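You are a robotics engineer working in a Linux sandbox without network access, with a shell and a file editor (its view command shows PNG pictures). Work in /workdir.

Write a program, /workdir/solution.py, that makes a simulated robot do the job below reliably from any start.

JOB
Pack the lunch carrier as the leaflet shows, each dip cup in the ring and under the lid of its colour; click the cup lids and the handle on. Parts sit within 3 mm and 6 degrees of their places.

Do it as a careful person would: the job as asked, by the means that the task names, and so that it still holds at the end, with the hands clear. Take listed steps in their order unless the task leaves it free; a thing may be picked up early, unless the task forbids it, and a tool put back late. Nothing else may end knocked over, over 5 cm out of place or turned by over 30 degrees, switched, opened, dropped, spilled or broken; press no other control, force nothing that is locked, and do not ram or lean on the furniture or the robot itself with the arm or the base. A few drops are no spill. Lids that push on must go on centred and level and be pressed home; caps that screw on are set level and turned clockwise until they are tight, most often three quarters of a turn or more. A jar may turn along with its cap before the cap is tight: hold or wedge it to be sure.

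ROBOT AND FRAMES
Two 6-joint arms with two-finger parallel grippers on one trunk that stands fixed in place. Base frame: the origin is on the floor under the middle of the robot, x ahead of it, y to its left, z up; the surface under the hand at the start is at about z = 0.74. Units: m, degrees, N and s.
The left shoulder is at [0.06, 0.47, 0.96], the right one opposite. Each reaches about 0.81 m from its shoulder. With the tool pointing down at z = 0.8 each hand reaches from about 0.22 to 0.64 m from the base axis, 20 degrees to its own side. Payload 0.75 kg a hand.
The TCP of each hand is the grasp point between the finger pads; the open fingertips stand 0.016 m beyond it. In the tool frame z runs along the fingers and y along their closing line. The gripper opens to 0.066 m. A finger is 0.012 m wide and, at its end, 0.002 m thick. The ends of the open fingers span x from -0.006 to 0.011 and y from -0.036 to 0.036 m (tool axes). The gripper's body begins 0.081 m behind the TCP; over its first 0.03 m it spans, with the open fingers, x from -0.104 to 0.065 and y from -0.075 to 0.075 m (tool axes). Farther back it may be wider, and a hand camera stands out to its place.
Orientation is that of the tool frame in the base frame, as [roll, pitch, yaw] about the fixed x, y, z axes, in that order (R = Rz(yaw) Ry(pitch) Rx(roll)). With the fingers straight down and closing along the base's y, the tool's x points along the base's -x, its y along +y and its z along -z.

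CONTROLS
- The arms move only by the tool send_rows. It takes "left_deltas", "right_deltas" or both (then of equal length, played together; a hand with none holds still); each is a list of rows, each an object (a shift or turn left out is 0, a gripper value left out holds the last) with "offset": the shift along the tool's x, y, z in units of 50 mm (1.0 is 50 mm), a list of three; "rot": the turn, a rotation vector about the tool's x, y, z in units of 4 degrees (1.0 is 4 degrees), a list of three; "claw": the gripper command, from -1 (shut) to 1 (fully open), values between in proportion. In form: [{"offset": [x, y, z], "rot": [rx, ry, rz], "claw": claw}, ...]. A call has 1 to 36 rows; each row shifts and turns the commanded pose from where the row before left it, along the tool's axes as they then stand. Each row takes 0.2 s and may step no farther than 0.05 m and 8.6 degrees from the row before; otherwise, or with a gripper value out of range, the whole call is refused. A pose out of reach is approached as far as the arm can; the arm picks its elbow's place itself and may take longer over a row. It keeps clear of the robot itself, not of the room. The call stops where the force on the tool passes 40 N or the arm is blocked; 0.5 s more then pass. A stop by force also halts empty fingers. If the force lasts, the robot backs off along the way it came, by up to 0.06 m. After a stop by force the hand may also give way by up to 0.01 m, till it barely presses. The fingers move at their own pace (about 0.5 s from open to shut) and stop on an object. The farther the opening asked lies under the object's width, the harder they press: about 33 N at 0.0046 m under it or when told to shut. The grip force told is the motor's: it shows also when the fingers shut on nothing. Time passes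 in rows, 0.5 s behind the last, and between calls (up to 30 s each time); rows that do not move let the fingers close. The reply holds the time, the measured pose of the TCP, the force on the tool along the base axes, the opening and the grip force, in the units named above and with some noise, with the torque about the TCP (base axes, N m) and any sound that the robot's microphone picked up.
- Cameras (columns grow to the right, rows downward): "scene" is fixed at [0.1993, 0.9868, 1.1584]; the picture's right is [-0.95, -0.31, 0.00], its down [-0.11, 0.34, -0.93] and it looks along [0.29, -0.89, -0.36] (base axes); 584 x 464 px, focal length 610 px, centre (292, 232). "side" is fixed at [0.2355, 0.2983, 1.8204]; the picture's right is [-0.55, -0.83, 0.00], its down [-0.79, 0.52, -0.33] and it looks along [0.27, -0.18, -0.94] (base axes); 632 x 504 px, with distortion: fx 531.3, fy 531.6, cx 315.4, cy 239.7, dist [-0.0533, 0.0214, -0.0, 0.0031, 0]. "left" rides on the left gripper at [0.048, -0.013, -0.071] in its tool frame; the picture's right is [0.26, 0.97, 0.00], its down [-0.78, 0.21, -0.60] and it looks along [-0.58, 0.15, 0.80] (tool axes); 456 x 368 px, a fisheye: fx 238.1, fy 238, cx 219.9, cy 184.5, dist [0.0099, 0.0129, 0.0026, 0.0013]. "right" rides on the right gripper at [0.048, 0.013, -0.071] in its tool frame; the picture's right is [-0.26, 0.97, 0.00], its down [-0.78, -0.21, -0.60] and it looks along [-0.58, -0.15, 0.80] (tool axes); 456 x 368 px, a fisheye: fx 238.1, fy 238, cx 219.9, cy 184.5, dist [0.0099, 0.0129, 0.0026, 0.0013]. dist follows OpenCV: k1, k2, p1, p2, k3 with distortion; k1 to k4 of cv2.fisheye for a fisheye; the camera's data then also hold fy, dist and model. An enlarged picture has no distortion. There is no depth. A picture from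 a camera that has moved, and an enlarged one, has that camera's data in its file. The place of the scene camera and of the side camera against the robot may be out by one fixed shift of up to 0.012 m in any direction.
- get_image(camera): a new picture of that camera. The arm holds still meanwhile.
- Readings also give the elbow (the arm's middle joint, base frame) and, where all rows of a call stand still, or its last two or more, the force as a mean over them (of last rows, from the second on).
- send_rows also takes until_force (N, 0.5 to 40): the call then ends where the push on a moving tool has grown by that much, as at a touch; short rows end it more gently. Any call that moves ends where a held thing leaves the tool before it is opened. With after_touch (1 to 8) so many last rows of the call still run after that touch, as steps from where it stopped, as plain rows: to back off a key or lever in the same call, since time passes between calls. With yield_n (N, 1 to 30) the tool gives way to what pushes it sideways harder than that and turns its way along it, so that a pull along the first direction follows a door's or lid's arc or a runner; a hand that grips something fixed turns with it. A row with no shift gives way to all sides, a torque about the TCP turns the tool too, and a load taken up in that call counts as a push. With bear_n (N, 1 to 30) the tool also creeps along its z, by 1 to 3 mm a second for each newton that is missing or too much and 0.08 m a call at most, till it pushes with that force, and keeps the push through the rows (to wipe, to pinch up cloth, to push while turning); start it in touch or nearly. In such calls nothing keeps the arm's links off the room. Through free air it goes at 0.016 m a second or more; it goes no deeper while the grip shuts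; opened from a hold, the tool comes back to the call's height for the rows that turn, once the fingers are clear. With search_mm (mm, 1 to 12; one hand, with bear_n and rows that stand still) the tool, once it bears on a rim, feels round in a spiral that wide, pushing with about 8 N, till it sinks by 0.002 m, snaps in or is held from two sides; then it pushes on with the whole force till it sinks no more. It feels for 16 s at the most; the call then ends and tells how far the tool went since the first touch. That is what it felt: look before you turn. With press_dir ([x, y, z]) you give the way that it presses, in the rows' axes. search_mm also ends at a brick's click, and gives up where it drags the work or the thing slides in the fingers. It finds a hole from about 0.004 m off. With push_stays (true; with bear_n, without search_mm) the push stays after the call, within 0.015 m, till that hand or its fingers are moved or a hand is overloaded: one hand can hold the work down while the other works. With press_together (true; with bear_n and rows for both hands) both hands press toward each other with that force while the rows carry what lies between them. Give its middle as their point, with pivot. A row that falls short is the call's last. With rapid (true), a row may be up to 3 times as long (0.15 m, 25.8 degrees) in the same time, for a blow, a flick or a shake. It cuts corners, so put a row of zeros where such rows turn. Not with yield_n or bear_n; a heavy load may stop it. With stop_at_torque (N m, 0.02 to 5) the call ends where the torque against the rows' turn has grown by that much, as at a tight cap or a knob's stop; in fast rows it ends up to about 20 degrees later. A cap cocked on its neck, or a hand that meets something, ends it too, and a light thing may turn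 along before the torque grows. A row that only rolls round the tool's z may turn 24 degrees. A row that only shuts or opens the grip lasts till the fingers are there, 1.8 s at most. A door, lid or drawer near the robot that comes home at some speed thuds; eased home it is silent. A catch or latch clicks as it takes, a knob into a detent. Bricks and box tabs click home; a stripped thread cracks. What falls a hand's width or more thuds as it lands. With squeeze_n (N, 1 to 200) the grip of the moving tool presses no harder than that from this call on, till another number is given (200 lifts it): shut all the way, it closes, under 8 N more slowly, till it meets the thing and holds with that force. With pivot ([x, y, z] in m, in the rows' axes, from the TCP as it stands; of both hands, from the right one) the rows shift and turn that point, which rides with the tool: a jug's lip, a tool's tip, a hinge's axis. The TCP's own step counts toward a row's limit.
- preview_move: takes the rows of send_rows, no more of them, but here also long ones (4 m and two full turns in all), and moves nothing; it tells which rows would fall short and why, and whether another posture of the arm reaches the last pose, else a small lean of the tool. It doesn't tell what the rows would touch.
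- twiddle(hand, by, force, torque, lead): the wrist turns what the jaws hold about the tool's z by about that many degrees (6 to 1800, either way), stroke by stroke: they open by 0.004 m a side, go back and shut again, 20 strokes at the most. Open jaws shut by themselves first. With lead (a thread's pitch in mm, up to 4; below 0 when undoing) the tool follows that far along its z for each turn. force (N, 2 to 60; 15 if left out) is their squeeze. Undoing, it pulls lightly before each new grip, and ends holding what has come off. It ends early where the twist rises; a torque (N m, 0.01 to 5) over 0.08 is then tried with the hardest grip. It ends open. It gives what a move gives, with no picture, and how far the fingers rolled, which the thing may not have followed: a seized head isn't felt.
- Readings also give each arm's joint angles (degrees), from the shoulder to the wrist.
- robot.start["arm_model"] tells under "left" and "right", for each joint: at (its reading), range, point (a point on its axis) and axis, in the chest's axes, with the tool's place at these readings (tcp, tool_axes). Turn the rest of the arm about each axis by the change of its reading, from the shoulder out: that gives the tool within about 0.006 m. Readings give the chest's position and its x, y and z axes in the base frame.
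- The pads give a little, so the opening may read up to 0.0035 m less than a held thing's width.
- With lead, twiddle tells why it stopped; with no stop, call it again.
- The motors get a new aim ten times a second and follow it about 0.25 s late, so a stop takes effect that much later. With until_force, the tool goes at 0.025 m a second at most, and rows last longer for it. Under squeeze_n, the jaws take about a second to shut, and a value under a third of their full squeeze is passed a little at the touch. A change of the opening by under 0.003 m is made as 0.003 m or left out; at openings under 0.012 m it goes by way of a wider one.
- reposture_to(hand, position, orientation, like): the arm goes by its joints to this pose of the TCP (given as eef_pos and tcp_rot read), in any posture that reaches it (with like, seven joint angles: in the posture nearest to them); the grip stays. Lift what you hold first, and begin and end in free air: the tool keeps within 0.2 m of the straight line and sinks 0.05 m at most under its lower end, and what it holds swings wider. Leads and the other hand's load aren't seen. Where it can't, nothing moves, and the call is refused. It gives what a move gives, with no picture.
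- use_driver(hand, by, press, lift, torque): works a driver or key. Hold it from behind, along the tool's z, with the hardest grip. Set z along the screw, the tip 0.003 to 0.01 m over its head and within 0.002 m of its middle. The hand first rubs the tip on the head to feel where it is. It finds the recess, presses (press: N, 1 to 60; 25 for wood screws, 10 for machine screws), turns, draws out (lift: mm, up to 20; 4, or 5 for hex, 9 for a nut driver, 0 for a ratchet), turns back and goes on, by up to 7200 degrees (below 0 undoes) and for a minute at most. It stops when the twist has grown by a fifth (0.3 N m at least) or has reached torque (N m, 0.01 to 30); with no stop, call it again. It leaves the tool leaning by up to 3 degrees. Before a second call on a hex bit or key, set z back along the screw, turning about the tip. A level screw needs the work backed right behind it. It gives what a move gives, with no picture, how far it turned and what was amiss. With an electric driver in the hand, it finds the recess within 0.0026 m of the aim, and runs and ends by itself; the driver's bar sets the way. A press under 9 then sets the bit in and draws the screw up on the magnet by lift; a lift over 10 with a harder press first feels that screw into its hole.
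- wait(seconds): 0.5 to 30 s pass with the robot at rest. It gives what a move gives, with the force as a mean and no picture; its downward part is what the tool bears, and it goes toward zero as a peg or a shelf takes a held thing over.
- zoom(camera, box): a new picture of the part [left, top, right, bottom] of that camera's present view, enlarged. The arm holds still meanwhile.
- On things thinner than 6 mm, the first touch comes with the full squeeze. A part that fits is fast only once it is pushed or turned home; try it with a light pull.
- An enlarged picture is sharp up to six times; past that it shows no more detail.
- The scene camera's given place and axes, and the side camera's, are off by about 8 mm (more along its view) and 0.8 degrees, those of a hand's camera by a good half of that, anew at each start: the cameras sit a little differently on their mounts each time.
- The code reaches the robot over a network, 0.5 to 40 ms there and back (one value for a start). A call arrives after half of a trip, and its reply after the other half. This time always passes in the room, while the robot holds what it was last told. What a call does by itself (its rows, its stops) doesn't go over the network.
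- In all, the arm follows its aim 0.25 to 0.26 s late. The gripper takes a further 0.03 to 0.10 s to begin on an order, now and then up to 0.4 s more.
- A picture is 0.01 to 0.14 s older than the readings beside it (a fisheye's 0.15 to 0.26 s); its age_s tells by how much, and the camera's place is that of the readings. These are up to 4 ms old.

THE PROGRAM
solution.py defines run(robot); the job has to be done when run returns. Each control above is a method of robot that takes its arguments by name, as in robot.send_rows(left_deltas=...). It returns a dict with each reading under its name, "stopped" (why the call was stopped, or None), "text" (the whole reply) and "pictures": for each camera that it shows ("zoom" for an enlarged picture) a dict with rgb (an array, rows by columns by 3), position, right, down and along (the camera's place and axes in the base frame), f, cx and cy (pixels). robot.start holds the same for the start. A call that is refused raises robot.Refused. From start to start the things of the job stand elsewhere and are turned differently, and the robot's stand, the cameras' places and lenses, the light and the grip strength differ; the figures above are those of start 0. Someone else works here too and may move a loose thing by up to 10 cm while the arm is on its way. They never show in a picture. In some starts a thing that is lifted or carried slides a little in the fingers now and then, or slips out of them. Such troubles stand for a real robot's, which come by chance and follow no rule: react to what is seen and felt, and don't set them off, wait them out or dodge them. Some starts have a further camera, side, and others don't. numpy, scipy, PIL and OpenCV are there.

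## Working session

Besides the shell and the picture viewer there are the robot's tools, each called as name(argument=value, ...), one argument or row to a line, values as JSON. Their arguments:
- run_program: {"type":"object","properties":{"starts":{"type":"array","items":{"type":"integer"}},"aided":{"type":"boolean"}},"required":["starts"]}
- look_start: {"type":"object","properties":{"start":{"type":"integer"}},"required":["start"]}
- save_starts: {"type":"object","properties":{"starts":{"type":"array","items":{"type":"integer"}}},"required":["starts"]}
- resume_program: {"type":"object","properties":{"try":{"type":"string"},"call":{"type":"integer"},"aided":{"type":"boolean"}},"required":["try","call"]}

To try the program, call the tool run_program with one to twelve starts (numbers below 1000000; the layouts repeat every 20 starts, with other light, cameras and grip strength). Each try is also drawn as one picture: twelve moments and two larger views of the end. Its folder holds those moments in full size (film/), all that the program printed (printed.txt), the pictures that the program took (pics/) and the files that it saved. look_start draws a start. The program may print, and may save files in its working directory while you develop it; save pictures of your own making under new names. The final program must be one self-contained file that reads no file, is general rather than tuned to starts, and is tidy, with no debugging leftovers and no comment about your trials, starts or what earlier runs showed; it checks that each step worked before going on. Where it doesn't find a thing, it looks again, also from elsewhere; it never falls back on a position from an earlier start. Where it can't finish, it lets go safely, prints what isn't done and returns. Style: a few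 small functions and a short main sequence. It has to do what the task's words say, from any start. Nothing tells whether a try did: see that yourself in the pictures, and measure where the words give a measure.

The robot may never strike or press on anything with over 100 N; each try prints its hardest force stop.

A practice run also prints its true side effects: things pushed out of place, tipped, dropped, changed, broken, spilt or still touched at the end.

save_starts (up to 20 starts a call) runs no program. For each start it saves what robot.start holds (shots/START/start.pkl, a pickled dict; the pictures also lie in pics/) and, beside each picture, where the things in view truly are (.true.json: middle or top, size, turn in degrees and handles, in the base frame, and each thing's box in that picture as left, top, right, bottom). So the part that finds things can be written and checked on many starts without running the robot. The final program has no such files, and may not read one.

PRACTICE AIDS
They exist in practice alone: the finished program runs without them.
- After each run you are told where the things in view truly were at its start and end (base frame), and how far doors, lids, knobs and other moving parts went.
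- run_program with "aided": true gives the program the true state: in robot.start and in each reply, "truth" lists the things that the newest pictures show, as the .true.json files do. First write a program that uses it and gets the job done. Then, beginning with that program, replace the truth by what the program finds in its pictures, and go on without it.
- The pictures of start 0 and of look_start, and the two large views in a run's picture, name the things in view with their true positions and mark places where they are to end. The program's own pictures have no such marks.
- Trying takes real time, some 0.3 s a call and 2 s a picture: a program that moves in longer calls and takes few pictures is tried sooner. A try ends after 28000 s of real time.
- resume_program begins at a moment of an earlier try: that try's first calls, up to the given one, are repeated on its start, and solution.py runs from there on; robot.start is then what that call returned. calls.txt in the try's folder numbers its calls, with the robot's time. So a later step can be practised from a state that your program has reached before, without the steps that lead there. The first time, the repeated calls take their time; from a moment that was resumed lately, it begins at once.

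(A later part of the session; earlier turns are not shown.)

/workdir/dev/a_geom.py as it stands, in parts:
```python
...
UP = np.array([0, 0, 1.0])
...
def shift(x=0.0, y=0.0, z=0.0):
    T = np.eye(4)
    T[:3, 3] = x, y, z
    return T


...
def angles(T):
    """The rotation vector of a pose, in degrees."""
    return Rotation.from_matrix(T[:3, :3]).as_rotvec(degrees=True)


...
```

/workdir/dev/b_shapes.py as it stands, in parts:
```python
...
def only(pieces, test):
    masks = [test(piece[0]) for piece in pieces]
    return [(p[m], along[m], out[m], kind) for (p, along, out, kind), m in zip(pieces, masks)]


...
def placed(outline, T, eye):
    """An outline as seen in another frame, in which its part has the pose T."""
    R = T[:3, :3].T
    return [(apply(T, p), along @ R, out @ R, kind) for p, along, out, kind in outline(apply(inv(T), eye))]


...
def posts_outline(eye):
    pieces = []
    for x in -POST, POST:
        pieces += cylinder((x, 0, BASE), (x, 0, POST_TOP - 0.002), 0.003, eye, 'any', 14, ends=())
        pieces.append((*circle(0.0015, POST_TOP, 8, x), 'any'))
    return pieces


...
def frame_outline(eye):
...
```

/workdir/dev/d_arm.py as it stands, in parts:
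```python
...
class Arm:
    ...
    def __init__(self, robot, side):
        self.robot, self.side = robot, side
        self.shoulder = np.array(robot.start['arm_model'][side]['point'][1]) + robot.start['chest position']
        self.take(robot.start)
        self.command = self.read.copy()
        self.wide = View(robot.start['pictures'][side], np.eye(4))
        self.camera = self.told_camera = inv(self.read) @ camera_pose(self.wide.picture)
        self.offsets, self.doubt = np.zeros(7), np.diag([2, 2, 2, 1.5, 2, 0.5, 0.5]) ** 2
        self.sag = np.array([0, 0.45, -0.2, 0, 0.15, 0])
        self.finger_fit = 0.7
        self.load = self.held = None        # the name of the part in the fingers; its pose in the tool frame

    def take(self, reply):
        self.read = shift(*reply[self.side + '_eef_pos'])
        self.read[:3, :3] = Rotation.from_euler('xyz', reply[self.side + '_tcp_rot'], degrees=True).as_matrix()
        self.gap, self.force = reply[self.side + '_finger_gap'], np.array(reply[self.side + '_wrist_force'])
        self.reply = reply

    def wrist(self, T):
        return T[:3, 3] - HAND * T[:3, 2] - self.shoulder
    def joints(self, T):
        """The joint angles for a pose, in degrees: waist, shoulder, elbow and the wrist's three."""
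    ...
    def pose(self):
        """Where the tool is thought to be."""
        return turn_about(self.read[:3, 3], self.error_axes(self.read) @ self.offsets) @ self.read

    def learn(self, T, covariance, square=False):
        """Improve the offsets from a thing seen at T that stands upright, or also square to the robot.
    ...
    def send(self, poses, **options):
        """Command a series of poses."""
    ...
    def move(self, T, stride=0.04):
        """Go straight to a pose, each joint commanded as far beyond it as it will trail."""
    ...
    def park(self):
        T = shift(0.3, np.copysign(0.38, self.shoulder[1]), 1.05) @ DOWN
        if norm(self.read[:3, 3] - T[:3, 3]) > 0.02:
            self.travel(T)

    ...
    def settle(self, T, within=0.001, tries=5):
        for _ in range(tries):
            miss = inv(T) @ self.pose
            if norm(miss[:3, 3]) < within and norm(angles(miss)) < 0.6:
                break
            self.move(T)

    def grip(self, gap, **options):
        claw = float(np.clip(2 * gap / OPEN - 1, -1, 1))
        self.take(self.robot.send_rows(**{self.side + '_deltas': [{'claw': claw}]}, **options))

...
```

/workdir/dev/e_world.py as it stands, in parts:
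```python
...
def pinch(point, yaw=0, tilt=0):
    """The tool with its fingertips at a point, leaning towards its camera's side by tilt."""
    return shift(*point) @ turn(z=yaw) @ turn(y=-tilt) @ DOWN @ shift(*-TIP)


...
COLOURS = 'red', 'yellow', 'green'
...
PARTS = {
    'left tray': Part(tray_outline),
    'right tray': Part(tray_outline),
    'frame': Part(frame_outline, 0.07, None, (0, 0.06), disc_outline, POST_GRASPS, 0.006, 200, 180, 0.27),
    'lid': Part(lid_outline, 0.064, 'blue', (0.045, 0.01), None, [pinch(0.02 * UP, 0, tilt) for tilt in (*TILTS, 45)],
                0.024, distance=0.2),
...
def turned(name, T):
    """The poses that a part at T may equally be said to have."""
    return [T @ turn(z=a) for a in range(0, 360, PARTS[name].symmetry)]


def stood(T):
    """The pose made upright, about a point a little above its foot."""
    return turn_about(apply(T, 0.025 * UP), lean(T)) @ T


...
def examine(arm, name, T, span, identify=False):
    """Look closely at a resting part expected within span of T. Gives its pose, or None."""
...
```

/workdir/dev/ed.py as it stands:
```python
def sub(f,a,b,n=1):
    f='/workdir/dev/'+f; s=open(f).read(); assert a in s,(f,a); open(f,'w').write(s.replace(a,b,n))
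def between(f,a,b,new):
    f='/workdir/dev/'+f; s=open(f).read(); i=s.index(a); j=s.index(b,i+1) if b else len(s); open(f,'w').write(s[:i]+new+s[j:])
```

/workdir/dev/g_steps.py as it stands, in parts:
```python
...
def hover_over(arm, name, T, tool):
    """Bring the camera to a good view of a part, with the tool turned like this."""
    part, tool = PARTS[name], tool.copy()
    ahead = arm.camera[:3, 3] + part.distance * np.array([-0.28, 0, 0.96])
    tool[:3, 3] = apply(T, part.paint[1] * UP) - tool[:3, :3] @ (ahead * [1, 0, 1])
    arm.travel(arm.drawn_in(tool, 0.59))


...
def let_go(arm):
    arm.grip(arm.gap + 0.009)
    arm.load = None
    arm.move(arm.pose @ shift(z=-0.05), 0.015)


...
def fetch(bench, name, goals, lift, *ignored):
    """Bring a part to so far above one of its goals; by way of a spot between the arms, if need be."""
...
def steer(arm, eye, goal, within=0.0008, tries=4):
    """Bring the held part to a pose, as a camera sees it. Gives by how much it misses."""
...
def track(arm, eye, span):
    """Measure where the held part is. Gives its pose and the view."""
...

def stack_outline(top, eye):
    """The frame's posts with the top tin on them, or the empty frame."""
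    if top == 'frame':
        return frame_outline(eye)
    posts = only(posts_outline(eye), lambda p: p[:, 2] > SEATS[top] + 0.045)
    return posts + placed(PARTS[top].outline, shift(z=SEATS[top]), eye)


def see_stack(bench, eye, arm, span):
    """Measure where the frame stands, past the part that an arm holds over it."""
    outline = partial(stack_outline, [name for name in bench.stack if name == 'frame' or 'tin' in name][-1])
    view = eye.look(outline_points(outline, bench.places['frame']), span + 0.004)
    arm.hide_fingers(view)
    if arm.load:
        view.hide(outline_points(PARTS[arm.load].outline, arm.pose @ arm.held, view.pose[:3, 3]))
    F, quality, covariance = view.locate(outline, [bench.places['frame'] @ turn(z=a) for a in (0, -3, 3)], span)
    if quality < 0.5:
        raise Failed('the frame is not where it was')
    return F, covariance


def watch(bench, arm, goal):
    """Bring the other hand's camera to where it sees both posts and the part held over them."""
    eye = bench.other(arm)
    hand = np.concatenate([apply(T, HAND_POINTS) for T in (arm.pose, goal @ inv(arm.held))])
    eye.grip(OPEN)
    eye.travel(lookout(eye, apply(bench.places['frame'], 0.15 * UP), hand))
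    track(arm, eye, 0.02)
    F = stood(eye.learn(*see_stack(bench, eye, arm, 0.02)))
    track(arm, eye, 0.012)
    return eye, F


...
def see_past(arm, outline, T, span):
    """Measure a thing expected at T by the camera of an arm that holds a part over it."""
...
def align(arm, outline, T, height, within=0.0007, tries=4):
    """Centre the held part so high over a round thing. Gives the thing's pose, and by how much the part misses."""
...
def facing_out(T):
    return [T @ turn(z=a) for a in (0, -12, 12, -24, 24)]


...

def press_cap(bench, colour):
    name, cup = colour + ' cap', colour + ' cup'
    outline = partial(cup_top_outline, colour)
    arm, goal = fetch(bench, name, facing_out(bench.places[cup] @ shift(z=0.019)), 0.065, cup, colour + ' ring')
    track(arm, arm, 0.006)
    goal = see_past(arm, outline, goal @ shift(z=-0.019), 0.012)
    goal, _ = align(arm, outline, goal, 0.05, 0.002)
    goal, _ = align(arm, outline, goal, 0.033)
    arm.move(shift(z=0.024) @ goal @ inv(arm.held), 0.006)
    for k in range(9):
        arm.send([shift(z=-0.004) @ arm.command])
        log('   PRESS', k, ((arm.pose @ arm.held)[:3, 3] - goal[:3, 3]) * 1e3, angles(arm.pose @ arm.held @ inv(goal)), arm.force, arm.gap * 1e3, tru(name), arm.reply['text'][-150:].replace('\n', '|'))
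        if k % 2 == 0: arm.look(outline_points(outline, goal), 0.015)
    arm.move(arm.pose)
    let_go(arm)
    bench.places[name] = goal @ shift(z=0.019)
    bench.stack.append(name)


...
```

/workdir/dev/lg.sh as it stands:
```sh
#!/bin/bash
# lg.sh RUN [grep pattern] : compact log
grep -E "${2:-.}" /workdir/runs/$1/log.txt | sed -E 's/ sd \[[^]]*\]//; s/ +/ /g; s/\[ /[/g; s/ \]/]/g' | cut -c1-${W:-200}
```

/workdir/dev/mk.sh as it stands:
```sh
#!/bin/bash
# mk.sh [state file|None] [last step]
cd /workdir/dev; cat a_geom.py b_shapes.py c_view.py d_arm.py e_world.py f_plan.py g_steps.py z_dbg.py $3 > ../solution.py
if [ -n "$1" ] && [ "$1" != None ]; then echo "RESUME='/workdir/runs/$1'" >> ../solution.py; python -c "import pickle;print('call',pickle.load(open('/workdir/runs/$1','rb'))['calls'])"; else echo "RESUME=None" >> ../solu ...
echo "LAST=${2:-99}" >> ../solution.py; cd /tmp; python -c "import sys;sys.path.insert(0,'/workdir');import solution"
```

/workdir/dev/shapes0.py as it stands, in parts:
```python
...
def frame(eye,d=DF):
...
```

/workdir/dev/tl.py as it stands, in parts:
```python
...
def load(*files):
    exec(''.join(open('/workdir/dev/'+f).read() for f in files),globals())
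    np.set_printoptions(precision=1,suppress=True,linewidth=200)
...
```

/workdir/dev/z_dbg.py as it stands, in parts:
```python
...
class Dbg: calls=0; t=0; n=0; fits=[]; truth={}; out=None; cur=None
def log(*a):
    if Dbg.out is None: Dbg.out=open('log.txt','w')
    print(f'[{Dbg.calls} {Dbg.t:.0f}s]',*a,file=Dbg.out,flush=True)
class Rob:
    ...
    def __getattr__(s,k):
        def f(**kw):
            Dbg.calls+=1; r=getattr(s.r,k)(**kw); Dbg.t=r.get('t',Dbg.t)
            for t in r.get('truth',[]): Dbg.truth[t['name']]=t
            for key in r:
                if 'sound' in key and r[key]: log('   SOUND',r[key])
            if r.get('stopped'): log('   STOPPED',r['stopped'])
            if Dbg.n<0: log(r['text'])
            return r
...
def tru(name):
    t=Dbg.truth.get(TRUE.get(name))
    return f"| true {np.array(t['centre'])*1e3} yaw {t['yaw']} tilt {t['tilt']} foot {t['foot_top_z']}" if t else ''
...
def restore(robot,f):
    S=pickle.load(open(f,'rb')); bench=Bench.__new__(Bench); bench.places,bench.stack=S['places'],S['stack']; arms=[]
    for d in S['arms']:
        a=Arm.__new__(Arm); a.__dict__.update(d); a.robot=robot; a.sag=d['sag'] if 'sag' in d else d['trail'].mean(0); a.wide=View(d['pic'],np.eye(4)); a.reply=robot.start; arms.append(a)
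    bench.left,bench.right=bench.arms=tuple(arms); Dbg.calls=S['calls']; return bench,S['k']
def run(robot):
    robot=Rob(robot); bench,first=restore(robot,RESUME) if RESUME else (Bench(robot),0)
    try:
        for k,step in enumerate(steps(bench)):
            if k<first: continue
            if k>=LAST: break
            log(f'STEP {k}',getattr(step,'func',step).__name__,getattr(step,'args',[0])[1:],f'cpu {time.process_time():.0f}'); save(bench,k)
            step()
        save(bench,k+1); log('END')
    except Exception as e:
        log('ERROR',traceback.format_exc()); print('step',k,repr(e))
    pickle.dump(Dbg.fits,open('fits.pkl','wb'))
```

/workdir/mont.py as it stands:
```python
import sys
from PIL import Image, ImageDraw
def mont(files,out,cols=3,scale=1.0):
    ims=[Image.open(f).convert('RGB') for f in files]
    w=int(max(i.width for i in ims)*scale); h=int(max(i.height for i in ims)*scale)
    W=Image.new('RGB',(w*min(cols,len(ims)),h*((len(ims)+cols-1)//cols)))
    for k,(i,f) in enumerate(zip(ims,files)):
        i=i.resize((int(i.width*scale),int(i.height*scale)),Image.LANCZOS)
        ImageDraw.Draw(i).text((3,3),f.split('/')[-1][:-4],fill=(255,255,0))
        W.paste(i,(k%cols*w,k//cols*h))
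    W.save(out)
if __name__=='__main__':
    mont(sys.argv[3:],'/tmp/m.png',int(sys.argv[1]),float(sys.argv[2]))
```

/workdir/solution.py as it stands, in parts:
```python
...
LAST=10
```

```bash
cd /workdir/dev
python - <<'E'
from ed import *
sub('d_arm.py',"        self.reply = reply\n","        self.reply = reply\n        self.clicks += sum(reply['text'].count(word) for word in ('snap', 'click'))\n")
sub('d_arm.py',"        self.take(robot.start)\n","        self.clicks = 0\n        self.take(robot.start)\n")
sub('z_dbg.py',"a.robot=robot;","a.robot=robot; a.clicks=0;")
sub('z_dbg.py',"if 'sound' in key and r[key]: log('   SOUND',r[key])","if ('sound' in key or 'heard' in key) and r[key]: log('   SOUND',key,repr(r[key]))\n            if 'heard' in r['text']: log('   HEARD',r['text'][r['text'].index('heard'):][:100])")
between('g_steps.py',"def stack_outline","def see_stack",'''def stack_outline(tin, eye):
    """The frame's posts with this tin on top, or the empty frame."""
    if tin == 'frame':
        return frame_outline(eye)
    posts = only(posts_outline(eye), lambda p: p[:, 2] > SEATS[tin] + 0.045)
    return posts + placed(PARTS[tin].outline, shift(z=SEATS[tin]), eye)


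''')
between('g_steps.py',"def press_cap",None,'''def press(arm, tip, depth=0.05):
    """Push down with the shut fingertips, from a pose in which they just touch, till something clicks."""
    clicks = arm.clicks
    arm.settle(shift(z=0.008) @ tip)
    arm.move(tip, 0.01)
    try:
        for _ in np.arange(0, depth, 0.005):
            arm.send([shift(z=-0.005) @ arm.command])
            log('   PRESS', (arm.pose[:3, 3] - tip[:3, 3]) * 1e3, angles(arm.pose @ inv(tip)), arm.force, arm.gap * 1e3, tru(Dbg.cur))
            if arm.clicks > clicks:
                break
    except Failed:
        pass
    arm.move(shift(z=0.02) @ tip, 0.01)
    return arm.clicks - clicks


def press_cap(bench, colour):
    name, cup = colour + ' cap', colour + ' cup'
    Dbg.cur = name
    outline = partial(cup_top_outline, colour)
    arm, goal = fetch(bench, name, facing_out(bench.places[cup] @ shift(z=CAP_SEAT)), 0.065, cup, colour + ' ring')
    track(arm, arm, 0.006)
    goal = see_past(arm, outline, goal @ shift(z=-CAP_SEAT), 0.012)
    goal, _ = align(arm, outline, goal, 0.05, 0.002)
    goal, _ = align(arm, outline, goal, 0.034)
    goal = goal @ shift(z=CAP_SEAT)
    clicks = arm.clicks
    arm.move(shift(z=-0.004) @ goal @ inv(arm.held), 0.006)
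    let_go(arm)
    if arm.clicks == clicks:
        arm.grip(0, squeeze_n=200)
        press(arm, goal @ pinch(0.0115 * UP, 0, 10))
    bench.places[name] = goal
    bench.stack.append(name)


def lay_lid(bench):
    arm, goal = fetch(bench, 'lid', turned('lid', bench.places['frame'] @ shift(z=LID_SEAT)), 0.06)
    eye, F = watch(bench, arm, goal)
    goal = F @ inv(bench.places['frame']) @ goal
    steer(arm, eye, shift(z=0.04) @ goal, 0.002)
    steer(arm, eye, shift(z=0.012) @ goal)
    for height in 0.002, -0.003, -0.006:
        miss = steer(arm, eye, shift(z=height) @ goal, tries=1)
    let_go(arm)
    bench.places['lid'] = goal
    bench.stack.append('lid')
    eye.park()


def fit_handle(bench):
    Dbg.cur = 'handle'
    arm, goal = fetch(bench, 'handle', turned('handle', bench.places['frame'] @ shift(z=HANDLE_SEAT)), 0.06)
    eye, F = watch(bench, arm, goal)
    goal = F @ inv(bench.places['frame']) @ goal
    steer(arm, eye, shift(z=0.05) @ goal, 0.002)
    steer(arm, eye, shift(z=0.026) @ goal)
    for height in 0.012, 0.004, -0.002:
        miss = steer(arm, eye, shift(z=height) @ goal, tries=1)
    let_go(arm)
    bench.places['handle'] = goal
    bench.stack.append('handle')
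    eye.park()


def click_handle(bench):
    Dbg.cur = 'handle'
    arm, T = bench.left, bench.places['handle']
    bench.right.park()
    T = min(turned('handle', T), key=lambda T: abs(arm.joints(T @ pinch(UP * 0.06, 90))[5]))
    tip = pinch(0.062 * UP, 90)
    hover_over(arm, 'handle', T, T @ tip)
    T = examine(arm, 'handle', T, 0.012)
    arm.grip(0, squeeze_n=200)
    press(arm, stood(T) @ tip, 0.06)
    arm.park()


SEATS = {'blue tin': 0.007, 'red tin': 0.052, 'yellow tin': 0.097}
CAP_SEAT, LID_SEAT, HANDLE_SEAT = 0.021, 0.142, 0.15


def steps(bench):
    yield bench.survey
    yield partial(place_frame, bench)
    for name in SEATS:
        yield partial(thread_tin, bench, name)
    yield partial(find_rings, bench)
    for c in COLOURS:
        yield partial(seat_cup, bench, c)
    for c in COLOURS:
        yield partial(press_cap, bench, c)
    yield partial(lay_lid, bench)
    yield partial(fit_handle, bench)
    yield partial(click_handle, bench)
''')
sub('g_steps.py',"    F = stood(eye.learn(*see_stack(bench, eye, arm, 0.02)))","    F = stood(eye.learn(*see_stack(bench, eye, arm, 0.02)))")
E
./mk.sh 014_start0/state10.pkl
```

```text
Traceback (most recent call last):
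  File "<string>", line 1, in <module>
    import pickle;print('call',pickle.load(open('/workdir/runs/014_start0/state10.pkl','rb'))['calls'])
                                           ~~~~^^^^^^^^^^^^^^^^^^^^^^^^^^^^^^^^^^^^^^^^^^^^^
FileNotFoundError: [Errno 2] No such file or directory: '/workdir/runs/014_start0/state10.pkl'
```

resume_program(
  try="014_start0",
  call=379,
  aided=true,
)

```text
start 0: the program crashed; ended at 428 s after 0 calls; force stops 0; side effects: none; picture: runs/015_start0/film.png
truly, at the start (base frame, m): carrier frame middle [0.491, 0.145, 0.824], turned -113.0 degrees; blue rice tin middle [0.45, 0.48, 0.769], turned -90.0 degrees; red adobo tin middle [0.61, 0.48, 0.769], turned -90.0 degrees; yellow dip tin middle [0.433, -0.064, 0.769], turned 90.0 degrees; red dip cup middle [0.631, 0.297, 0.757], turned 140.0 degrees; yellow dip cup middle [0.386, 0.337, 0.757], turned 89.0 degrees; green dip cup middle [0.558, 0.357, 0.757], turned 140.0 degrees; carrier lid middle [0.595, -0.09, 0.759], turned 1.0 degrees; red cup lid middle [0.453, 0.353, 0.749], turned 71.0 degrees; yellow cup lid middle [0.6, -0.322, 0.745], turned 6.0 degrees; green cup lid middle [0.673, -0.237, 0.749], turned -16.0 degrees; carrier handle middle [0.475, -0.24, 0.775], turned 0.0 degrees; carrier lid tray middle [0.53, -0.14, 0.748], turned -90.0 degrees; rice and adobo tray middle [0.53, 0.43, 0.746], turned -90.0 degrees
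truly, at the end (base frame, m): carrier frame middle [0.391, 0.09, 0.824], turned 1.0 degrees; blue rice tin middle [0.392, 0.089, 0.772], turned -179.0 degrees; red adobo tin middle [0.391, 0.09, 0.817], turned -180.0 degrees; yellow dip tin middle [0.392, 0.089, 0.862], turned -179.0 degrees; red dip cup middle [0.421, 0.106, 0.858], turned -119.0 degrees; yellow dip cup middle [0.393, 0.054, 0.858], turned -14.0 degrees; green dip cup middle [0.363, 0.105, 0.858], turned -54.0 degrees; carrier lid middle [0.595, -0.09, 0.759], turned 1.0 degrees; red cup lid middle [0.421, 0.106, 0.871], turned 141.0 degrees; yellow cup lid middle [0.6, -0.322, 0.745], turned 6.0 degrees; green cup lid middle [0.673, -0.237, 0.749], turned -16.0 degrees; carrier handle middle [0.475, -0.24, 0.775], turned 0.0 degrees; carrier lid tray middle [0.53, -0.14, 0.748], turned -90.0 degrees; rice and adobo tray middle [0.532, 0.432, 0.746], turned -90.0 degrees; lunch carrier leaflet middle [0.823, 0.131, 0.873], turned -91.0 degrees
Traceback (most recent call last):
  File "solution.py", line 1205, in run
    robot=Rob(robot); bench,first=restore(robot,RESUME) if RESUME else (Bench(robot),0)
                                  ~~~~~~~^^^^^^^^^^^^^^
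  File "solution.py", line 1200, in restore
    S=pickle.load(open(f,'rb')); bench=Bench.__new__(Bench); bench.places,bench.stack=S['places'],S['stack']; arms=[]
                  ~~~~^^^^^^^^
FileNotFoundError: [Errno 2] No such file or directory: '/workdir/runs/014_start0/state10.pkl'
```

```bash
cd /workdir; W=230 dev/lg.sh 015_start0 'STEP|plan|fit#|PRESS|HEARD|SOUND|STOP|MISS|ERROR|Error|Failed|grip'
```

```text
grep: /workdir/runs/015_start0/log.txt: No such file or directory
```

```bash
cd /workdir/dev; python - <<'E'
from ed import *
import pickle
sub('z_dbg.py',"if k>=LAST: break","if k>=LAST: k-=1; break")
S=pickle.load(open('../runs/014_start0/state11.pkl','rb')); S['k']=10; pickle.dump(S,open('../runs/014_start0/state10.pkl','wb'))
E
./mk.sh 014_start0/state10.pkl; wc -l [a-g]_*.py
```

```text
call 379
   74 a_geom.py
  153 b_shapes.py
  146 c_view.py
  192 d_arm.py
  169 e_world.py
   87 f_plan.py
  312 g_steps.py
 1133 total
```

resume_program(
  try="014_start0",
  call=379,
  aided=true,
)

```text
start 0: the program ran to its end; ended at 505 s after 61 calls; force stops 0; side effects: baon cup lid1 is still touched; picture: runs/016_start0/film.png
truly, at the start (base frame, m): carrier frame middle [0.491, 0.145, 0.824], turned -113.0 degrees; blue rice tin middle [0.45, 0.48, 0.769], turned -90.0 degrees; red adobo tin middle [0.61, 0.48, 0.769], turned -90.0 degrees; yellow dip tin middle [0.433, -0.064, 0.769], turned 90.0 degrees; red dip cup middle [0.631, 0.297, 0.757], turned 140.0 degrees; yellow dip cup middle [0.386, 0.337, 0.757], turned 89.0 degrees; green dip cup middle [0.558, 0.357, 0.757], turned 140.0 degrees; carrier lid middle [0.595, -0.09, 0.759], turned 1.0 degrees; red cup lid middle [0.453, 0.353, 0.749], turned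 71.0 degrees; yellow cup lid middle [0.6, -0.322, 0.745], turned 6.0 degrees; green cup lid middle [0.673, -0.237, 0.749], turned -16.0 degrees; carrier handle middle [0.475, -0.24, 0.775], turned 0.0 degrees; carrier lid tray middle [0.53, -0.14, 0.748], turned -90.0 degrees; rice and adobo tray middle [0.53, 0.43, 0.746], turned -90.0 degrees
truly, at the end (base frame, m): carrier frame middle [0.391, 0.091, 0.824], turned 1.0 degrees; blue rice tin middle [0.392, 0.091, 0.772], turned -179.0 degrees; red adobo tin middle [0.392, 0.093, 0.817], turned -179.0 degrees; yellow dip tin middle [0.391, 0.088, 0.865], turned -179.0 degrees; red dip cup middle [0.42, 0.105, 0.857], turned -119.0 degrees; yellow dip cup middle [0.392, 0.055, 0.869], turned -15.0 degrees; green dip cup middle [0.362, 0.104, 0.859], turned -52.0 degrees; carrier lid middle [0.595, -0.09, 0.759], turned 1.0 degrees; red cup lid middle [0.421, 0.108, 0.869], turned 143.0 degrees; yellow cup lid middle [0.394, 0.054, 0.894], turned -96.0 degrees; green cup lid middle [0.673, -0.237, 0.749], turned -16.0 degrees; carrier handle middle [0.475, -0.24, 0.775], turned 0.0 degrees; carrier lid tray middle [0.53, -0.14, 0.748], turned -90.0 degrees; rice and adobo tray middle [0.532, 0.432, 0.746], turned -90.0 degrees; lunch carrier leaflet middle [0.823, 0.131, 0.873], turned -91.0 degrees
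step 10 Failed('the yellow cap is not seen in the hand')
```

```bash
cd /workdir; W=230 dev/lg.sh 016_start0 'STEP|plan|fit#|PRESS|HEARD|SOUND|STOP|MISS|ERROR|Error|Failed|grip'
```

```text
[379 0s] STEP 10 press_cap ('yellow',) cpu 0
[379 0s] plan yellow cap 0.1s None
[379 0s] plan yellow cap 0.1s right start [599.6 -321.2 737.4] yaw 75.0 lean [0. -0.] grasp [-0. 0. 18.4] axis [0.21, 0.0, -0.98] goal [420. -40. 744.] yaw 45.0 lean [0. 0.] clear 7 7
[382 434s] grip r (0.066,) gap 66.0 force 0.1
[385 440s] fit#1 examine<pick_up yellow cap q 0.77 [599.8 -320. 739.3] yaw 75.0 lean [-1.7 -0.2] moved [-0.7 -0.9 0.8] | true [600. -322. 745.] yaw 6.0 tilt 0 foot [0.74, 0.751]
[387 442s] grip r (0.055,) gap 54.9 force 0.2
[388 442s] fit#2 pick_up<shift_to yellow cap q 0.79 [599.6 -320.4 739.9] yaw 75.0 lean [-0.2 -0.1] moved [-0.3 0.3 0.6] | true [600. -322. 745.] yaw 6.0 tilt 0 foot [0.74, 0.751]
[396 451s] grip r (0,) gap 38.4 force 19.1
[402 464s] grip r (0.0474,) gap 47.1 force 0.0
[403 466s] plan yellow cap 0.1s left start [420. -40. 744.] yaw -0.0 lean [0. 0.] grasp [-6.7 0. 16.9] axis [0.59, 0.0, -0.81] goal [394.1 58.2 865.2] yaw -76.6 lean [-1.6 -0.2] clear -5 8
[406 472s] grip l (0.066,) gap 65.7 force 0.0
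[409 478s] fit#3 examine<pick_up yellow cap q 0.83 [430.2 -33.4 742.] yaw -0.0 lean [-0.2 0.] moved [7.1 1. -6.3] | true [425. -42. 749.] yaw -25.0 tilt 0 foot [0.744, 0.755]
[411 480s] grip l (0.055,) gap 54.6 force 0.2
[412 480s] fit#4 pick_up<fetch yellow cap q 0.84 [430.1 -34. 743.4] yaw -0.0 lean [-0.1 0.1] moved [-0.1 -0.5 1.3] | true [425. -42. 749.] yaw -25.0 tilt 0 foot [0.744, 0.755]
[420 489s] grip l (0,) gap 37.2 force 17.8
[425 498s] fit#5 track<press_cap yellow cap q 0.77 [393.4 61.2 928.8] yaw -75.6 lean [-1.3 -0.5] moved [0. -1.2 -0.5] | true [391. 59. 935.] yaw -94.0 tilt 2 foot [0.929, 0.942]
[426 498s] fit#6 see_past<press_cap yellow top q 0.62 [396.5 53.2 857.1] yaw -76.4 lean [-0.3 -0.3] moved [-1.5 6. 4.7] 
[426 498s] fit#7 see_past<press_cap yellow top q 0.64 [396.5 53.2 857.1] yaw -76.4 lean [-0.1 -0.4] moved [-0. -0. -0.] 
[428 500s] fit#8 track<align yellow cap q 0.76 [399.4 55.3 907.5] yaw -76.0 lean [-0.1 -0.2] moved [1. -0.1 -0.] | true [397. 54. 914.] yaw -94.0 tilt 0 foot [0.908, 0.919]
[429 500s] fit#9 see_past<align yellow top q 0.58 [395.1 53.1 854.7] yaw -76.4 lean [-0. -0.4] moved [-1.4 -0.1 -2.3] 
[429 500s] MISS [4.3 2.2 2.7] [-0.1 -0.2] [-0. -0.4]
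[431 501s] fit#10 track<align yellow cap q 0.77 [398.7 54.5 907.1] yaw -75.9 lean [-0. -0.3] moved [0.9 -0. -0.3] | true [397. 53. 913.] yaw -94.0 tilt 0 foot [0.908, 0.919]
[432 501s] fit#11 see_past<align yellow top q 0.56 [394.8 54. 854.5] yaw -76.4 lean [0.1 -0.4] moved [-0.3 0.9 -0.3] 
[432 501s] MISS [3.9 0.5 2.6] [-0. -0.3] [0.1 -0.4]
[434 502s] fit#12 track<align yellow cap q 0.77 [397.6 53.9 907.1] yaw -76.4 lean [0.2 -0.2] moved [1.1 -0.3 -0.] | true [396. 52. 913.] yaw -94.0 tilt 0 foot [0.907, 0.919]
[435 502s] fit#13 see_past<align yellow top q 0.55 [394.7 54.4 854.9] yaw -76.4 lean [0.2 -0.4] moved [-0.1 0.3 0.4] 
[435 502s] MISS [2.9 -0.4 2.2] [0.2 -0.2] [0.2 -0.4]
[437 504s] fit#14 track<align yellow cap q 0.75 [395.8 54.7 904.8] yaw -75.9 lean [1.7 -0.2] moved [0.7 0.1 0.2] | true [394. 53. 911.] yaw -94.0 tilt 3 foot [0.904, 0.917]
[438 504s] fit#15 see_past<align yellow top q 0.58 [394.1 57.1 854.3] yaw -76.4 lean [0.3 -0.3] moved [-0.6 2.7 -0.5] 
[438 504s] MISS [1.7 -2.4 0.5] [1.7 -0.2] [0.3 -0.3]
[440 505s] fit#16 track<align yellow cap q 0.26 [394.3 58.2 886.2] yaw -76.4 lean [-0. -0.3] moved [0.6 0.1 -0.4] | true [394. 54. 894.] yaw -96.0 tilt 29 foot [0.878, 0.911]
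[440 505s] ERROR Traceback (most recent call last):
 raise Failed(f'the {arm.load} is not seen in the hand')
<run_path>.Failed: the yellow cap is not seen in the hand
```

```bash
cd /workdir; W=170 dev/lg.sh 016_start0 | sed -n 2,52p | grep -v fit; cd runs/016_start0; ls film; python ../../mont.py 4 0.7 film/*0[5-9]*.* film/*1[01]*.* f0006.jpg
```

```text
[379 0s] plan yellow cap 0.1s None
[379 0s] plan yellow cap 0.1s right start [599.6 -321.2 737.4] yaw 75.0 lean [0. -0.] grasp [-0. 0. 18.4] axis [0.21, 0.0, -0.98] goal [420. -40. 744.] yaw 45.0 lean [0. 
[380 430s] move l park to [406.4 102.3 1020.] miss [-0.2 1. -0.2] 0.2deg q [24. 90. -84.] F [-0.9 2.4 -7.] gap 45.6
[381 433s] move l park to [300. 380. 1050.] miss [0.3 0. 4.6] 1.2deg q [-1. 89. -18.] F [9.3 -4.4 3.5] gap 45.6
[382 434s] grip r (0.066,) gap 66.0 force 0.1
[383 438s] move r hover_over to [587.3 -328.5 1020.] miss [-0.7 0.9 -5.7] 0.7deg q [12. 91. -62.] F [-23.4 -3.7 -7.8] gap 66.0
[384 440s] move r hover_over to [598.2 -326.4 818.5] miss [-0.8 3.5 -1.4] 0.6deg q [13. 61. -68.] F [5.5 0.9 4.1] gap 66.0
[386 441s] move r pick_up to [597.2 -330.7 806.5] miss [0.1 3.7 -1.] 0.8deg q [14. 59. -70.] F [6.2 1.3 3.5] gap 66.0
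[387 442s] grip r (0.055,) gap 54.9 force 0.2
[389 444s] move r pick_up to [598.1 -326.6 787.6] miss [0. -0. -1.5] 0.2deg q [14. 57. -70.] F [2.8 -0.4 3.8] gap 54.9
[390 444s] move r pick_up to [598.1 -326.6 787.6] miss [-1.9 -0. -3.2] 0.4deg q [14. 57. -70.] F [19.6 2.6 -5.] gap 54.9
[391 445s] move r pick_up to [598.1 -326.6 787.6] miss [-1.6 0.4 -2.4] 0.2deg q [14. 57. -70.] F [-1.8 -0.5 -5.1] gap 54.9
[392 446s] move r pick_up to [598.1 -326.6 787.6] miss [0.6 0.9 0.4] 0.2deg q [14. 57. -70.] F [-6. -0.1 -5.9] gap 54.9
[393 447s] move r pick_up to [598.1 -326.6 787.6] miss [-0.8 -0.5 -1.4] 0.2deg q [14. 57. -70.] F [19.5 3.5 -4.] gap 54.9
[394 449s] move r pick_up to [599.7 -320.4 758.3] miss [0.4 1.1 2.1] 0.3deg q [14. 54. -70.] F [-16.6 -4. 4.4] gap 54.9
[395 450s] move r pick_up to [599.7 -320.4 758.3] miss [1.3 1.4 0.9] 0.5deg q [15. 54. -70.] F [-2. 0.6 3.9] gap 54.9
[396 451s] grip r (0,) gap 38.4 force 19.1
[397 453s] move r pick_up to [599.5 -318.8 798.2] miss [-1.4 -1.1 -2.4] 0.3deg q [14. 58. -69.] F [-1.6 -0.4 -6.8] gap 38.4
[398 456s] move r set_down to [585.4 -322.5 1020.] miss [0.2 -4.3 -0.8] 0.5deg q [12. 91. -62.] F [-22.2 -2.8 -8.9] gap 38.4
[399 458s] move r set_down to [420.7 -38.5 1020.] miss [0.7 -3.8 3.3] 1.0deg q [-1. 83. 7.] F [-14.1 -17.9 -8.3] gap 38.4
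[400 461s] move r set_down to [420.7 -38.5 792.3] miss [2.1 4.1 3.7] 0.5deg q [-1. 47. 8.] F [3.5 4.4 4.1] gap 38.4
[401 463s] move r set_down to [420.7 -38.5 760.3] miss [3.3 2.7 4.3] 0.8deg q [-1. 43. 8.] F [2.7 4.4 3.5] gap 38.4
[402 464s] grip r (0.0474,) gap 47.1 force 0.0
[403 466s] move r let_go to [415.6 -44. 812.4] miss [1.4 -0.6 -0.1] 0.2deg q [-1. 46. 8.] F [11.4 13.7 -4.8] gap 47.4
[403 466s] plan yellow cap 0.1s left start [420. -40. 744.] yaw -0.0 lean [0. 0.] grasp [-6.7 0. 16.9] axis [0.59, 0.0, -0.81] goal [394.1 58.2 865.2] yaw -76.6 lean [-1.
[404 468s] move r park to [417. -44.6 1020.] miss [-0.8 0.4 1.3] 0.3deg q [-1. 80. 6.] F [-13.8 -15.2 -7.9] gap 47.4
[405 471s] move r park to [300. -380. 1050.] miss [-1.5 -1. 5.6] 1.4deg q [1. 86. 20.] F [9. 4.2 3.4] gap 47.4
[406 472s] grip l (0.066,) gap 65.7 force 0.0
[407 476s] move l hover_over to [376.2 -33.6 1020.] miss [-1.9 0.2 -6.8] 1.2deg q [33. 86. -65.] F [-8.1 21.8 -5.8] gap 65.7
[408 478s] move l hover_over to [378.7 -40. 820.2] miss [2.3 -0.2 -3.] 0.4deg q [38. 61. -84.] F [0.4 -0.3 3.1] gap 65.7
[410 479s] move l pick_up to [394.2 -33.5 799.4] miss [0.9 -1.5 0.6] 0.4deg q [39. 59. -84.] F [1.6 -4.5 3.3] gap 65.7
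[411 480s] grip l (0.055,) gap 54.6 force 0.2
[413 481s] move l pick_up to [405.8 -34.1 784.6] miss [-2.5 -4.1 1.5] 0.6deg q [39. 57. -84.] F [-10.8 15.6 4.2] gap 54.6
[414 482s] move l pick_up to [405.8 -34.1 784.6] miss [-2.9 -2.9 0.] 0.8deg q [39. 57. -83.] F [4.9 -23.9 0.9] gap 54.6
[415 483s] move l pick_up to [405.8 -34.1 784.6] miss [-3.4 -2.8 0.] 0.5deg q [39. 57. -83.] F [-0.4 -7.2 -4.8] gap 54.6
[416 484s] move l pick_up to [405.8 -34.1 784.6] miss [-3.1 -2.9 0.3] 0.4deg q [39. 57. -84.] F [-7.7 8.2 2.] gap 54.6
[417 485s] move l pick_up to [405.8 -34.1 784.6] miss [-2.6 -2.3 0.8] 0.2deg q [39. 57. -84.] F [1.1 -14.4 -2.2] gap 54.6
[418 486s] move l pick_up to [423.5 -34.1 760.3] miss [-4.5 -7.4 8.5] 1.2deg q [39. 56. -82.] F [-11.8 7.3 8.2] gap 54.6
[419 487s] move l pick_up to [423.5 -34.1 760.3] miss [-4.3 -6.9 7.3] 1.4deg q [39. 56. -82.] F [-5.5 -6.9 8.9] gap 54.6
[420 489s] grip l (0,) gap 37.2 force 17.8
[421 491s] move l pick_up to [419.5 -40.8 807.1] miss [3.3 7.1 -13.4] 1.5deg q [37. 59. -79.] F [4.6 -14.5 -8.5] gap 37.2
[422 493s] move l fetch to [414.1 -15.8 1020.] miss [7.9 4.3 -11.3] 1.6deg q [31. 84. -61.] F [-6.8 14.6 -6.5] gap 37.2
[423 497s] move l fetch to [385.2 66.3 1020.] miss [4.5 7. -0.2] 1.1deg q [-25. 54. 45.] F [-8.1 4.7 -2.6] gap 37.2
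[424 498s] move l fetch to [385.2 66.3 954.3] miss [4.4 6.5 -1.2] 1.1deg q [-29. 44. 52.] F [3.3 -2.5 5.] gap 37.2
00_427s.png
01_427s.png
02_450s.png
03_450s.png
04_450s.png
05_475s.png
06_475s.png
07_501s.png
08_501s.png
09_501s.png
10_505s.png
11_505s.png
```

View /workdir/runs/016_start0/film.png

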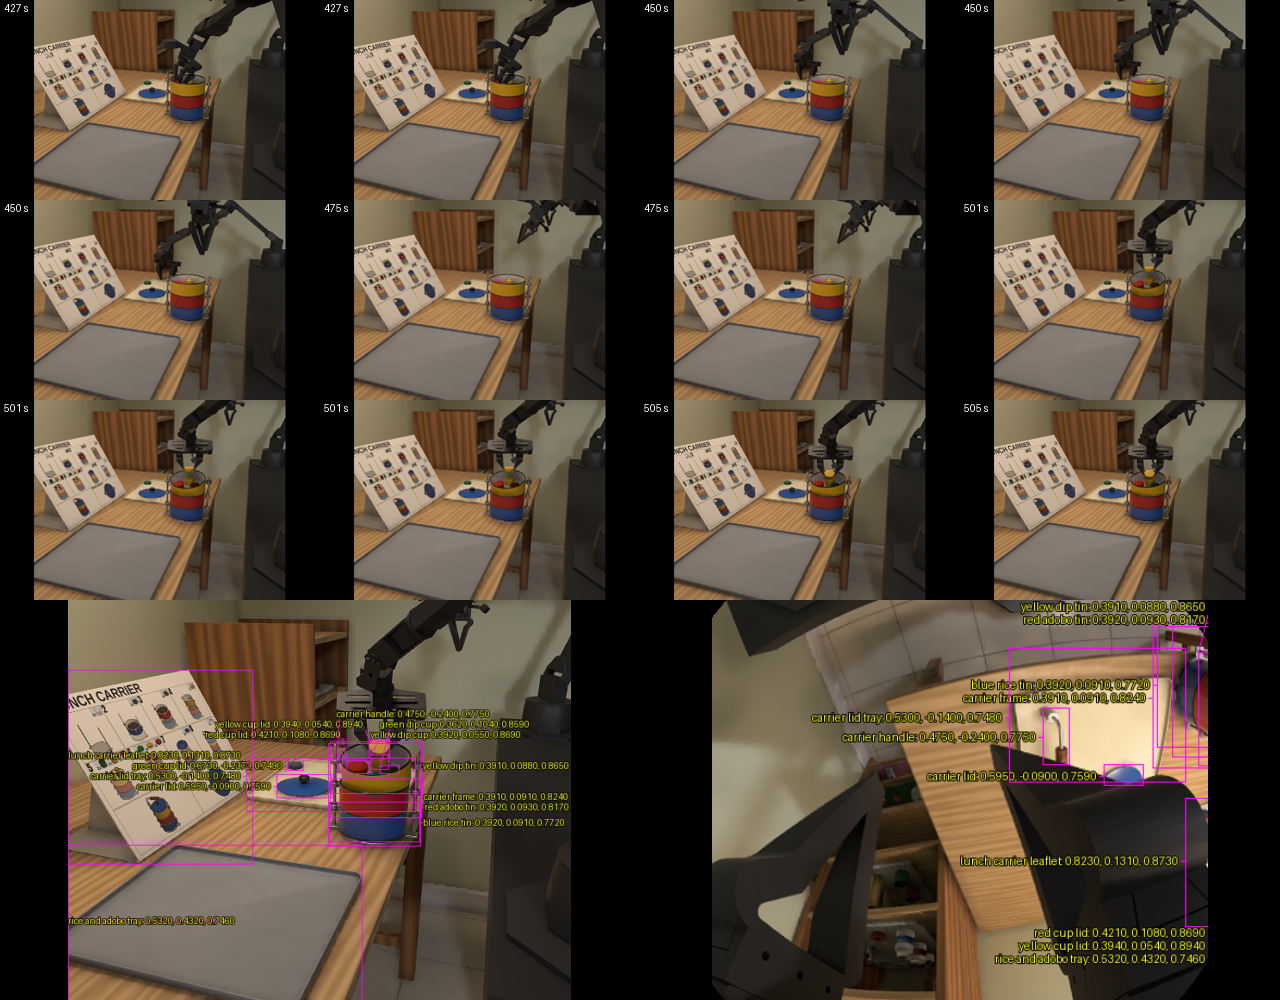

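```bash
cd /workdir/dev; python lay.py | cut -c1-210
```

```text
{"name": "carrier handle", "centre": [0.475, -0.24, 0.775], "size": [0.17, 0.019, 0.062], "yaw": 0.0, "tilt": 0, "foot_top_z": [0.744, 0.805], "box": [-39, 29, 25, 131]}
{"name": "carrier handle", "centre": [0.339, -0.294, 0.755], "size": [0.17, 0.019, 0.062], "yaw": 118.0, "tilt": 91, "foot_top_z": [0.743, 0.767], "box": [-31, 7, 40, 79]}
 0 tx 0.53 yc +0.145 fr [0.491 0.145] yaw -113.0 L0.54 R0.75| Ytin [ 0.433 -0.064] L0.65 R0.55 y   90| lid L0.77 R0.66 | hd R0.47 y    0| B 0.39 y -90 Rd 0.55 y -90| 0.60 0.51 0.35 0.41 0.66 0.56
 1 tx 0.43 yc +0.095 fr [0.486 0.112] yaw   -5.0 L0.56 R0.72| Ytin [ 0.333 -0.108] L0.64 R0.45 y  -84| lid L0.74 R0.57 | hd R0.33 y  118| B 0.29 y -90 Rd 0.45 y -90| 0.54 0.45 0.31 0.38 0.53 0.38
 2 tx 0.53 yc +0.145 fr [0.455 0.142] yaw -116.0 L0.51 R0.73| Ytin [ 0.45  -0.095] L0.69 R0.54 y  -90| lid L0.78 R0.67 | hd R0.47 y    0| B 0.37 y 166 Rd 0.55 y -90| 0.67 0.52 0.36 0.46 0.63 0.58
 3 tx 0.43 yc +0.095 fr [0.397 0.097] yaw  -55.0 L0.50 R0.66| Ytin [ 0.335 -0.166] L0.69 R0.41 y   87| lid L0.74 R0.59 | hd R0.36 y    0| B 0.29 y -90 Rd 0.45 y -90| 0.53 0.45 0.30 0.38 0.54 0.39
 4 tx 0.48 yc +0.095 fr [0.405 0.12 ] yaw   -7.0 L0.49 R0.68| Ytin [ 0.421 -0.105] L0.68 R0.51 y   94| lid L0.77 R0.63 | hd R0.38 y  137| B 0.34 y  -2 Rd 0.50 y -90| 0.55 0.49 0.39 0.44 0.58 0.47
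 5 tx 0.53 yc +0.095 fr [0.465 0.112] yaw   12.0 L0.54 R0.71| Ytin [ 0.427 -0.116] L0.69 R0.51 y   65| lid L0.82 R0.64 | hd R0.45 y    0| B 0.39 y -90 Rd 0.55 y -90| 0.61 0.54 0.40 0.47 0.62 0.57
 6 tx 0.43 yc -0.005 fr [0.48 0.03] yaw  -11.0 L0.61 R0.65| Ytin [ 0.35  -0.245] L0.77 R0.37 y  -90| lid L0.84 R0.51 | hd R0.33 y    0| B 0.32 y -90 Rd 0.47 y -90| 0.58 0.50 0.36 0.44 0.51 0.43
 7 tx 0.48 yc +0.095 fr [0.471 0.096] yaw  -12.0 L0.56 R0.70| Ytin [ 0.4   -0.145] L0.70 R0.47 y  -90| lid L0.79 R0.60 | hd R0.35 y   -6| B 0.34 y -90 Rd 0.50 y -90| 0.56 0.49 0.35 0.44 0.58 0.54
 8 tx 0.43 yc +0.145 fr [0.441 0.147] yaw -108.0 L0.50 R0.73| Ytin [ 0.35  -0.095] L0.64 R0.47 y  -90| lid L0.72 R0.59 | hd R0.39 y    0| B 0.29 y -90 Rd 0.47 y   1| 0.54 0.43 0.25 0.32 0.56 0.52
 9 tx 0.48 yc +0.145 fr [0.495 0.129] yaw -177.0 L0.55 R0.74| Ytin [ 0.4   -0.095] L0.66 R0.51 y  -90| lid L0.75 R0.63 | hd R0.43 y    0| B 0.34 y -90 Rd 0.50 y -90| 0.51 0.48 0.33 0.41 0.60 0.54
10 tx 0.48 yc +0.195 fr [0.482 0.206] yaw  161.0 L0.50 R0.80| Ytin [ 0.4   -0.045] L0.62 R0.54 y  -90| lid L0.71 R0.66 | hd R0.46 y    0| B 0.35 y -90 Rd 0.50 y -90| 0.56 0.46 0.29 0.40 0.60 0.56
11 tx 0.43 yc +0.195 fr [0.434 0.233] yaw   -3.0 L0.44 R0.80| Ytin [ 0.35  -0.045] L0.59 R0.51 y  -90| lid L0.68 R0.62 | hd R0.42 y    0| B 0.30 y -90 Rd 0.45 y -90| 0.46 0.41 0.26 0.36 0.60 0.43
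12 tx 0.53 yc +0.045 fr [0.576 0.058] yaw  -19.0 L0.66 R0.74| Ytin [ 0.45  -0.195] L0.77 R0.48 y  -90| lid L0.87 R0.59 | hd R0.43 y    0| B 0.40 y -90 Rd 0.56 y -90| 0.63 0.56 0.43 0.52 0.61 0.55
13 tx 0.48 yc +0.145 fr [0.437 0.11 ] yaw    0.0 L0.52 R0.69| Ytin [ 0.4   -0.095] L0.66 R0.51 y  -90| lid L0.75 R0.63 | hd R0.39 y  180| B 0.34 y -90 Rd 0.50 y -90| 0.58 0.43 0.34 0.40 0.61 0.54
14 tx 0.48 yc +0.148 fr [0.512 0.129] yaw   17.0 L0.57 R0.75| Ytin [ 0.4   -0.095] L0.66 R0.51 y  -90| lid L0.75 R0.63 | hd R0.43 y -170| B 0.30 y  69 Rd 0.50 y-179| 0.54 0.45 0.31 0.37 0.61 0.54
15 tx 0.43 yc +0.095 fr [0.409 0.072] yaw   16.0 L0.53 R0.64| Ytin [ 0.35  -0.145] L0.68 R0.44 y  -90| lid L0.76 R0.56 | hd R0.36 y  110| B 0.29 y -90 Rd 0.45 y -90| 0.52 0.45 0.33 0.38 0.53 0.45
16 tx 0.53 yc +0.095 fr [0.455 0.089] yaw  102.0 L0.55 R0.68| Ytin [ 0.45  -0.145] L0.73 R0.51 y  -90| lid L0.82 R0.64 | hd R0.45 y    0| B 0.39 y -90 Rd 0.55 y -90| 0.63 0.54 0.41 0.47 0.61 0.50
17 tx 0.43 yc +0.095 fr [0.502 0.078] yaw   87.0 L0.59 R0.70| Ytin [ 0.35  -0.145] L0.68 R0.44 y  -90| lid L0.76 R0.56 | hd R0.36 y    0| B 0.29 y -90 Rd 0.45 y -90| 0.54 0.44 0.33 0.40 0.55 0.49
18 tx 0.43 yc +0.045 fr [0.371 0.036] yaw   81.0 L0.53 R0.59| Ytin [ 0.35  -0.195] L0.73 R0.40 y  -90| lid L0.79 R0.52 | hd R0.29 y -136| B 0.30 y -90 Rd 0.46 y -90| 0.57 0.47 0.36 0.41 0.52 0.47
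19 tx 0.43 yc +0.195 fr [0.463 0.194] yaw  142.0 L0.49 R0.78| Ytin [ 0.35  -0.045] L0.59 R0.51 y  -90| lid L0.68 R0.62 | hd R0.42 y  175| B 0.30 y -90 Rd 0.45 y -90| 0.50 0.41 0.24 0.34 0.56 0.56
```

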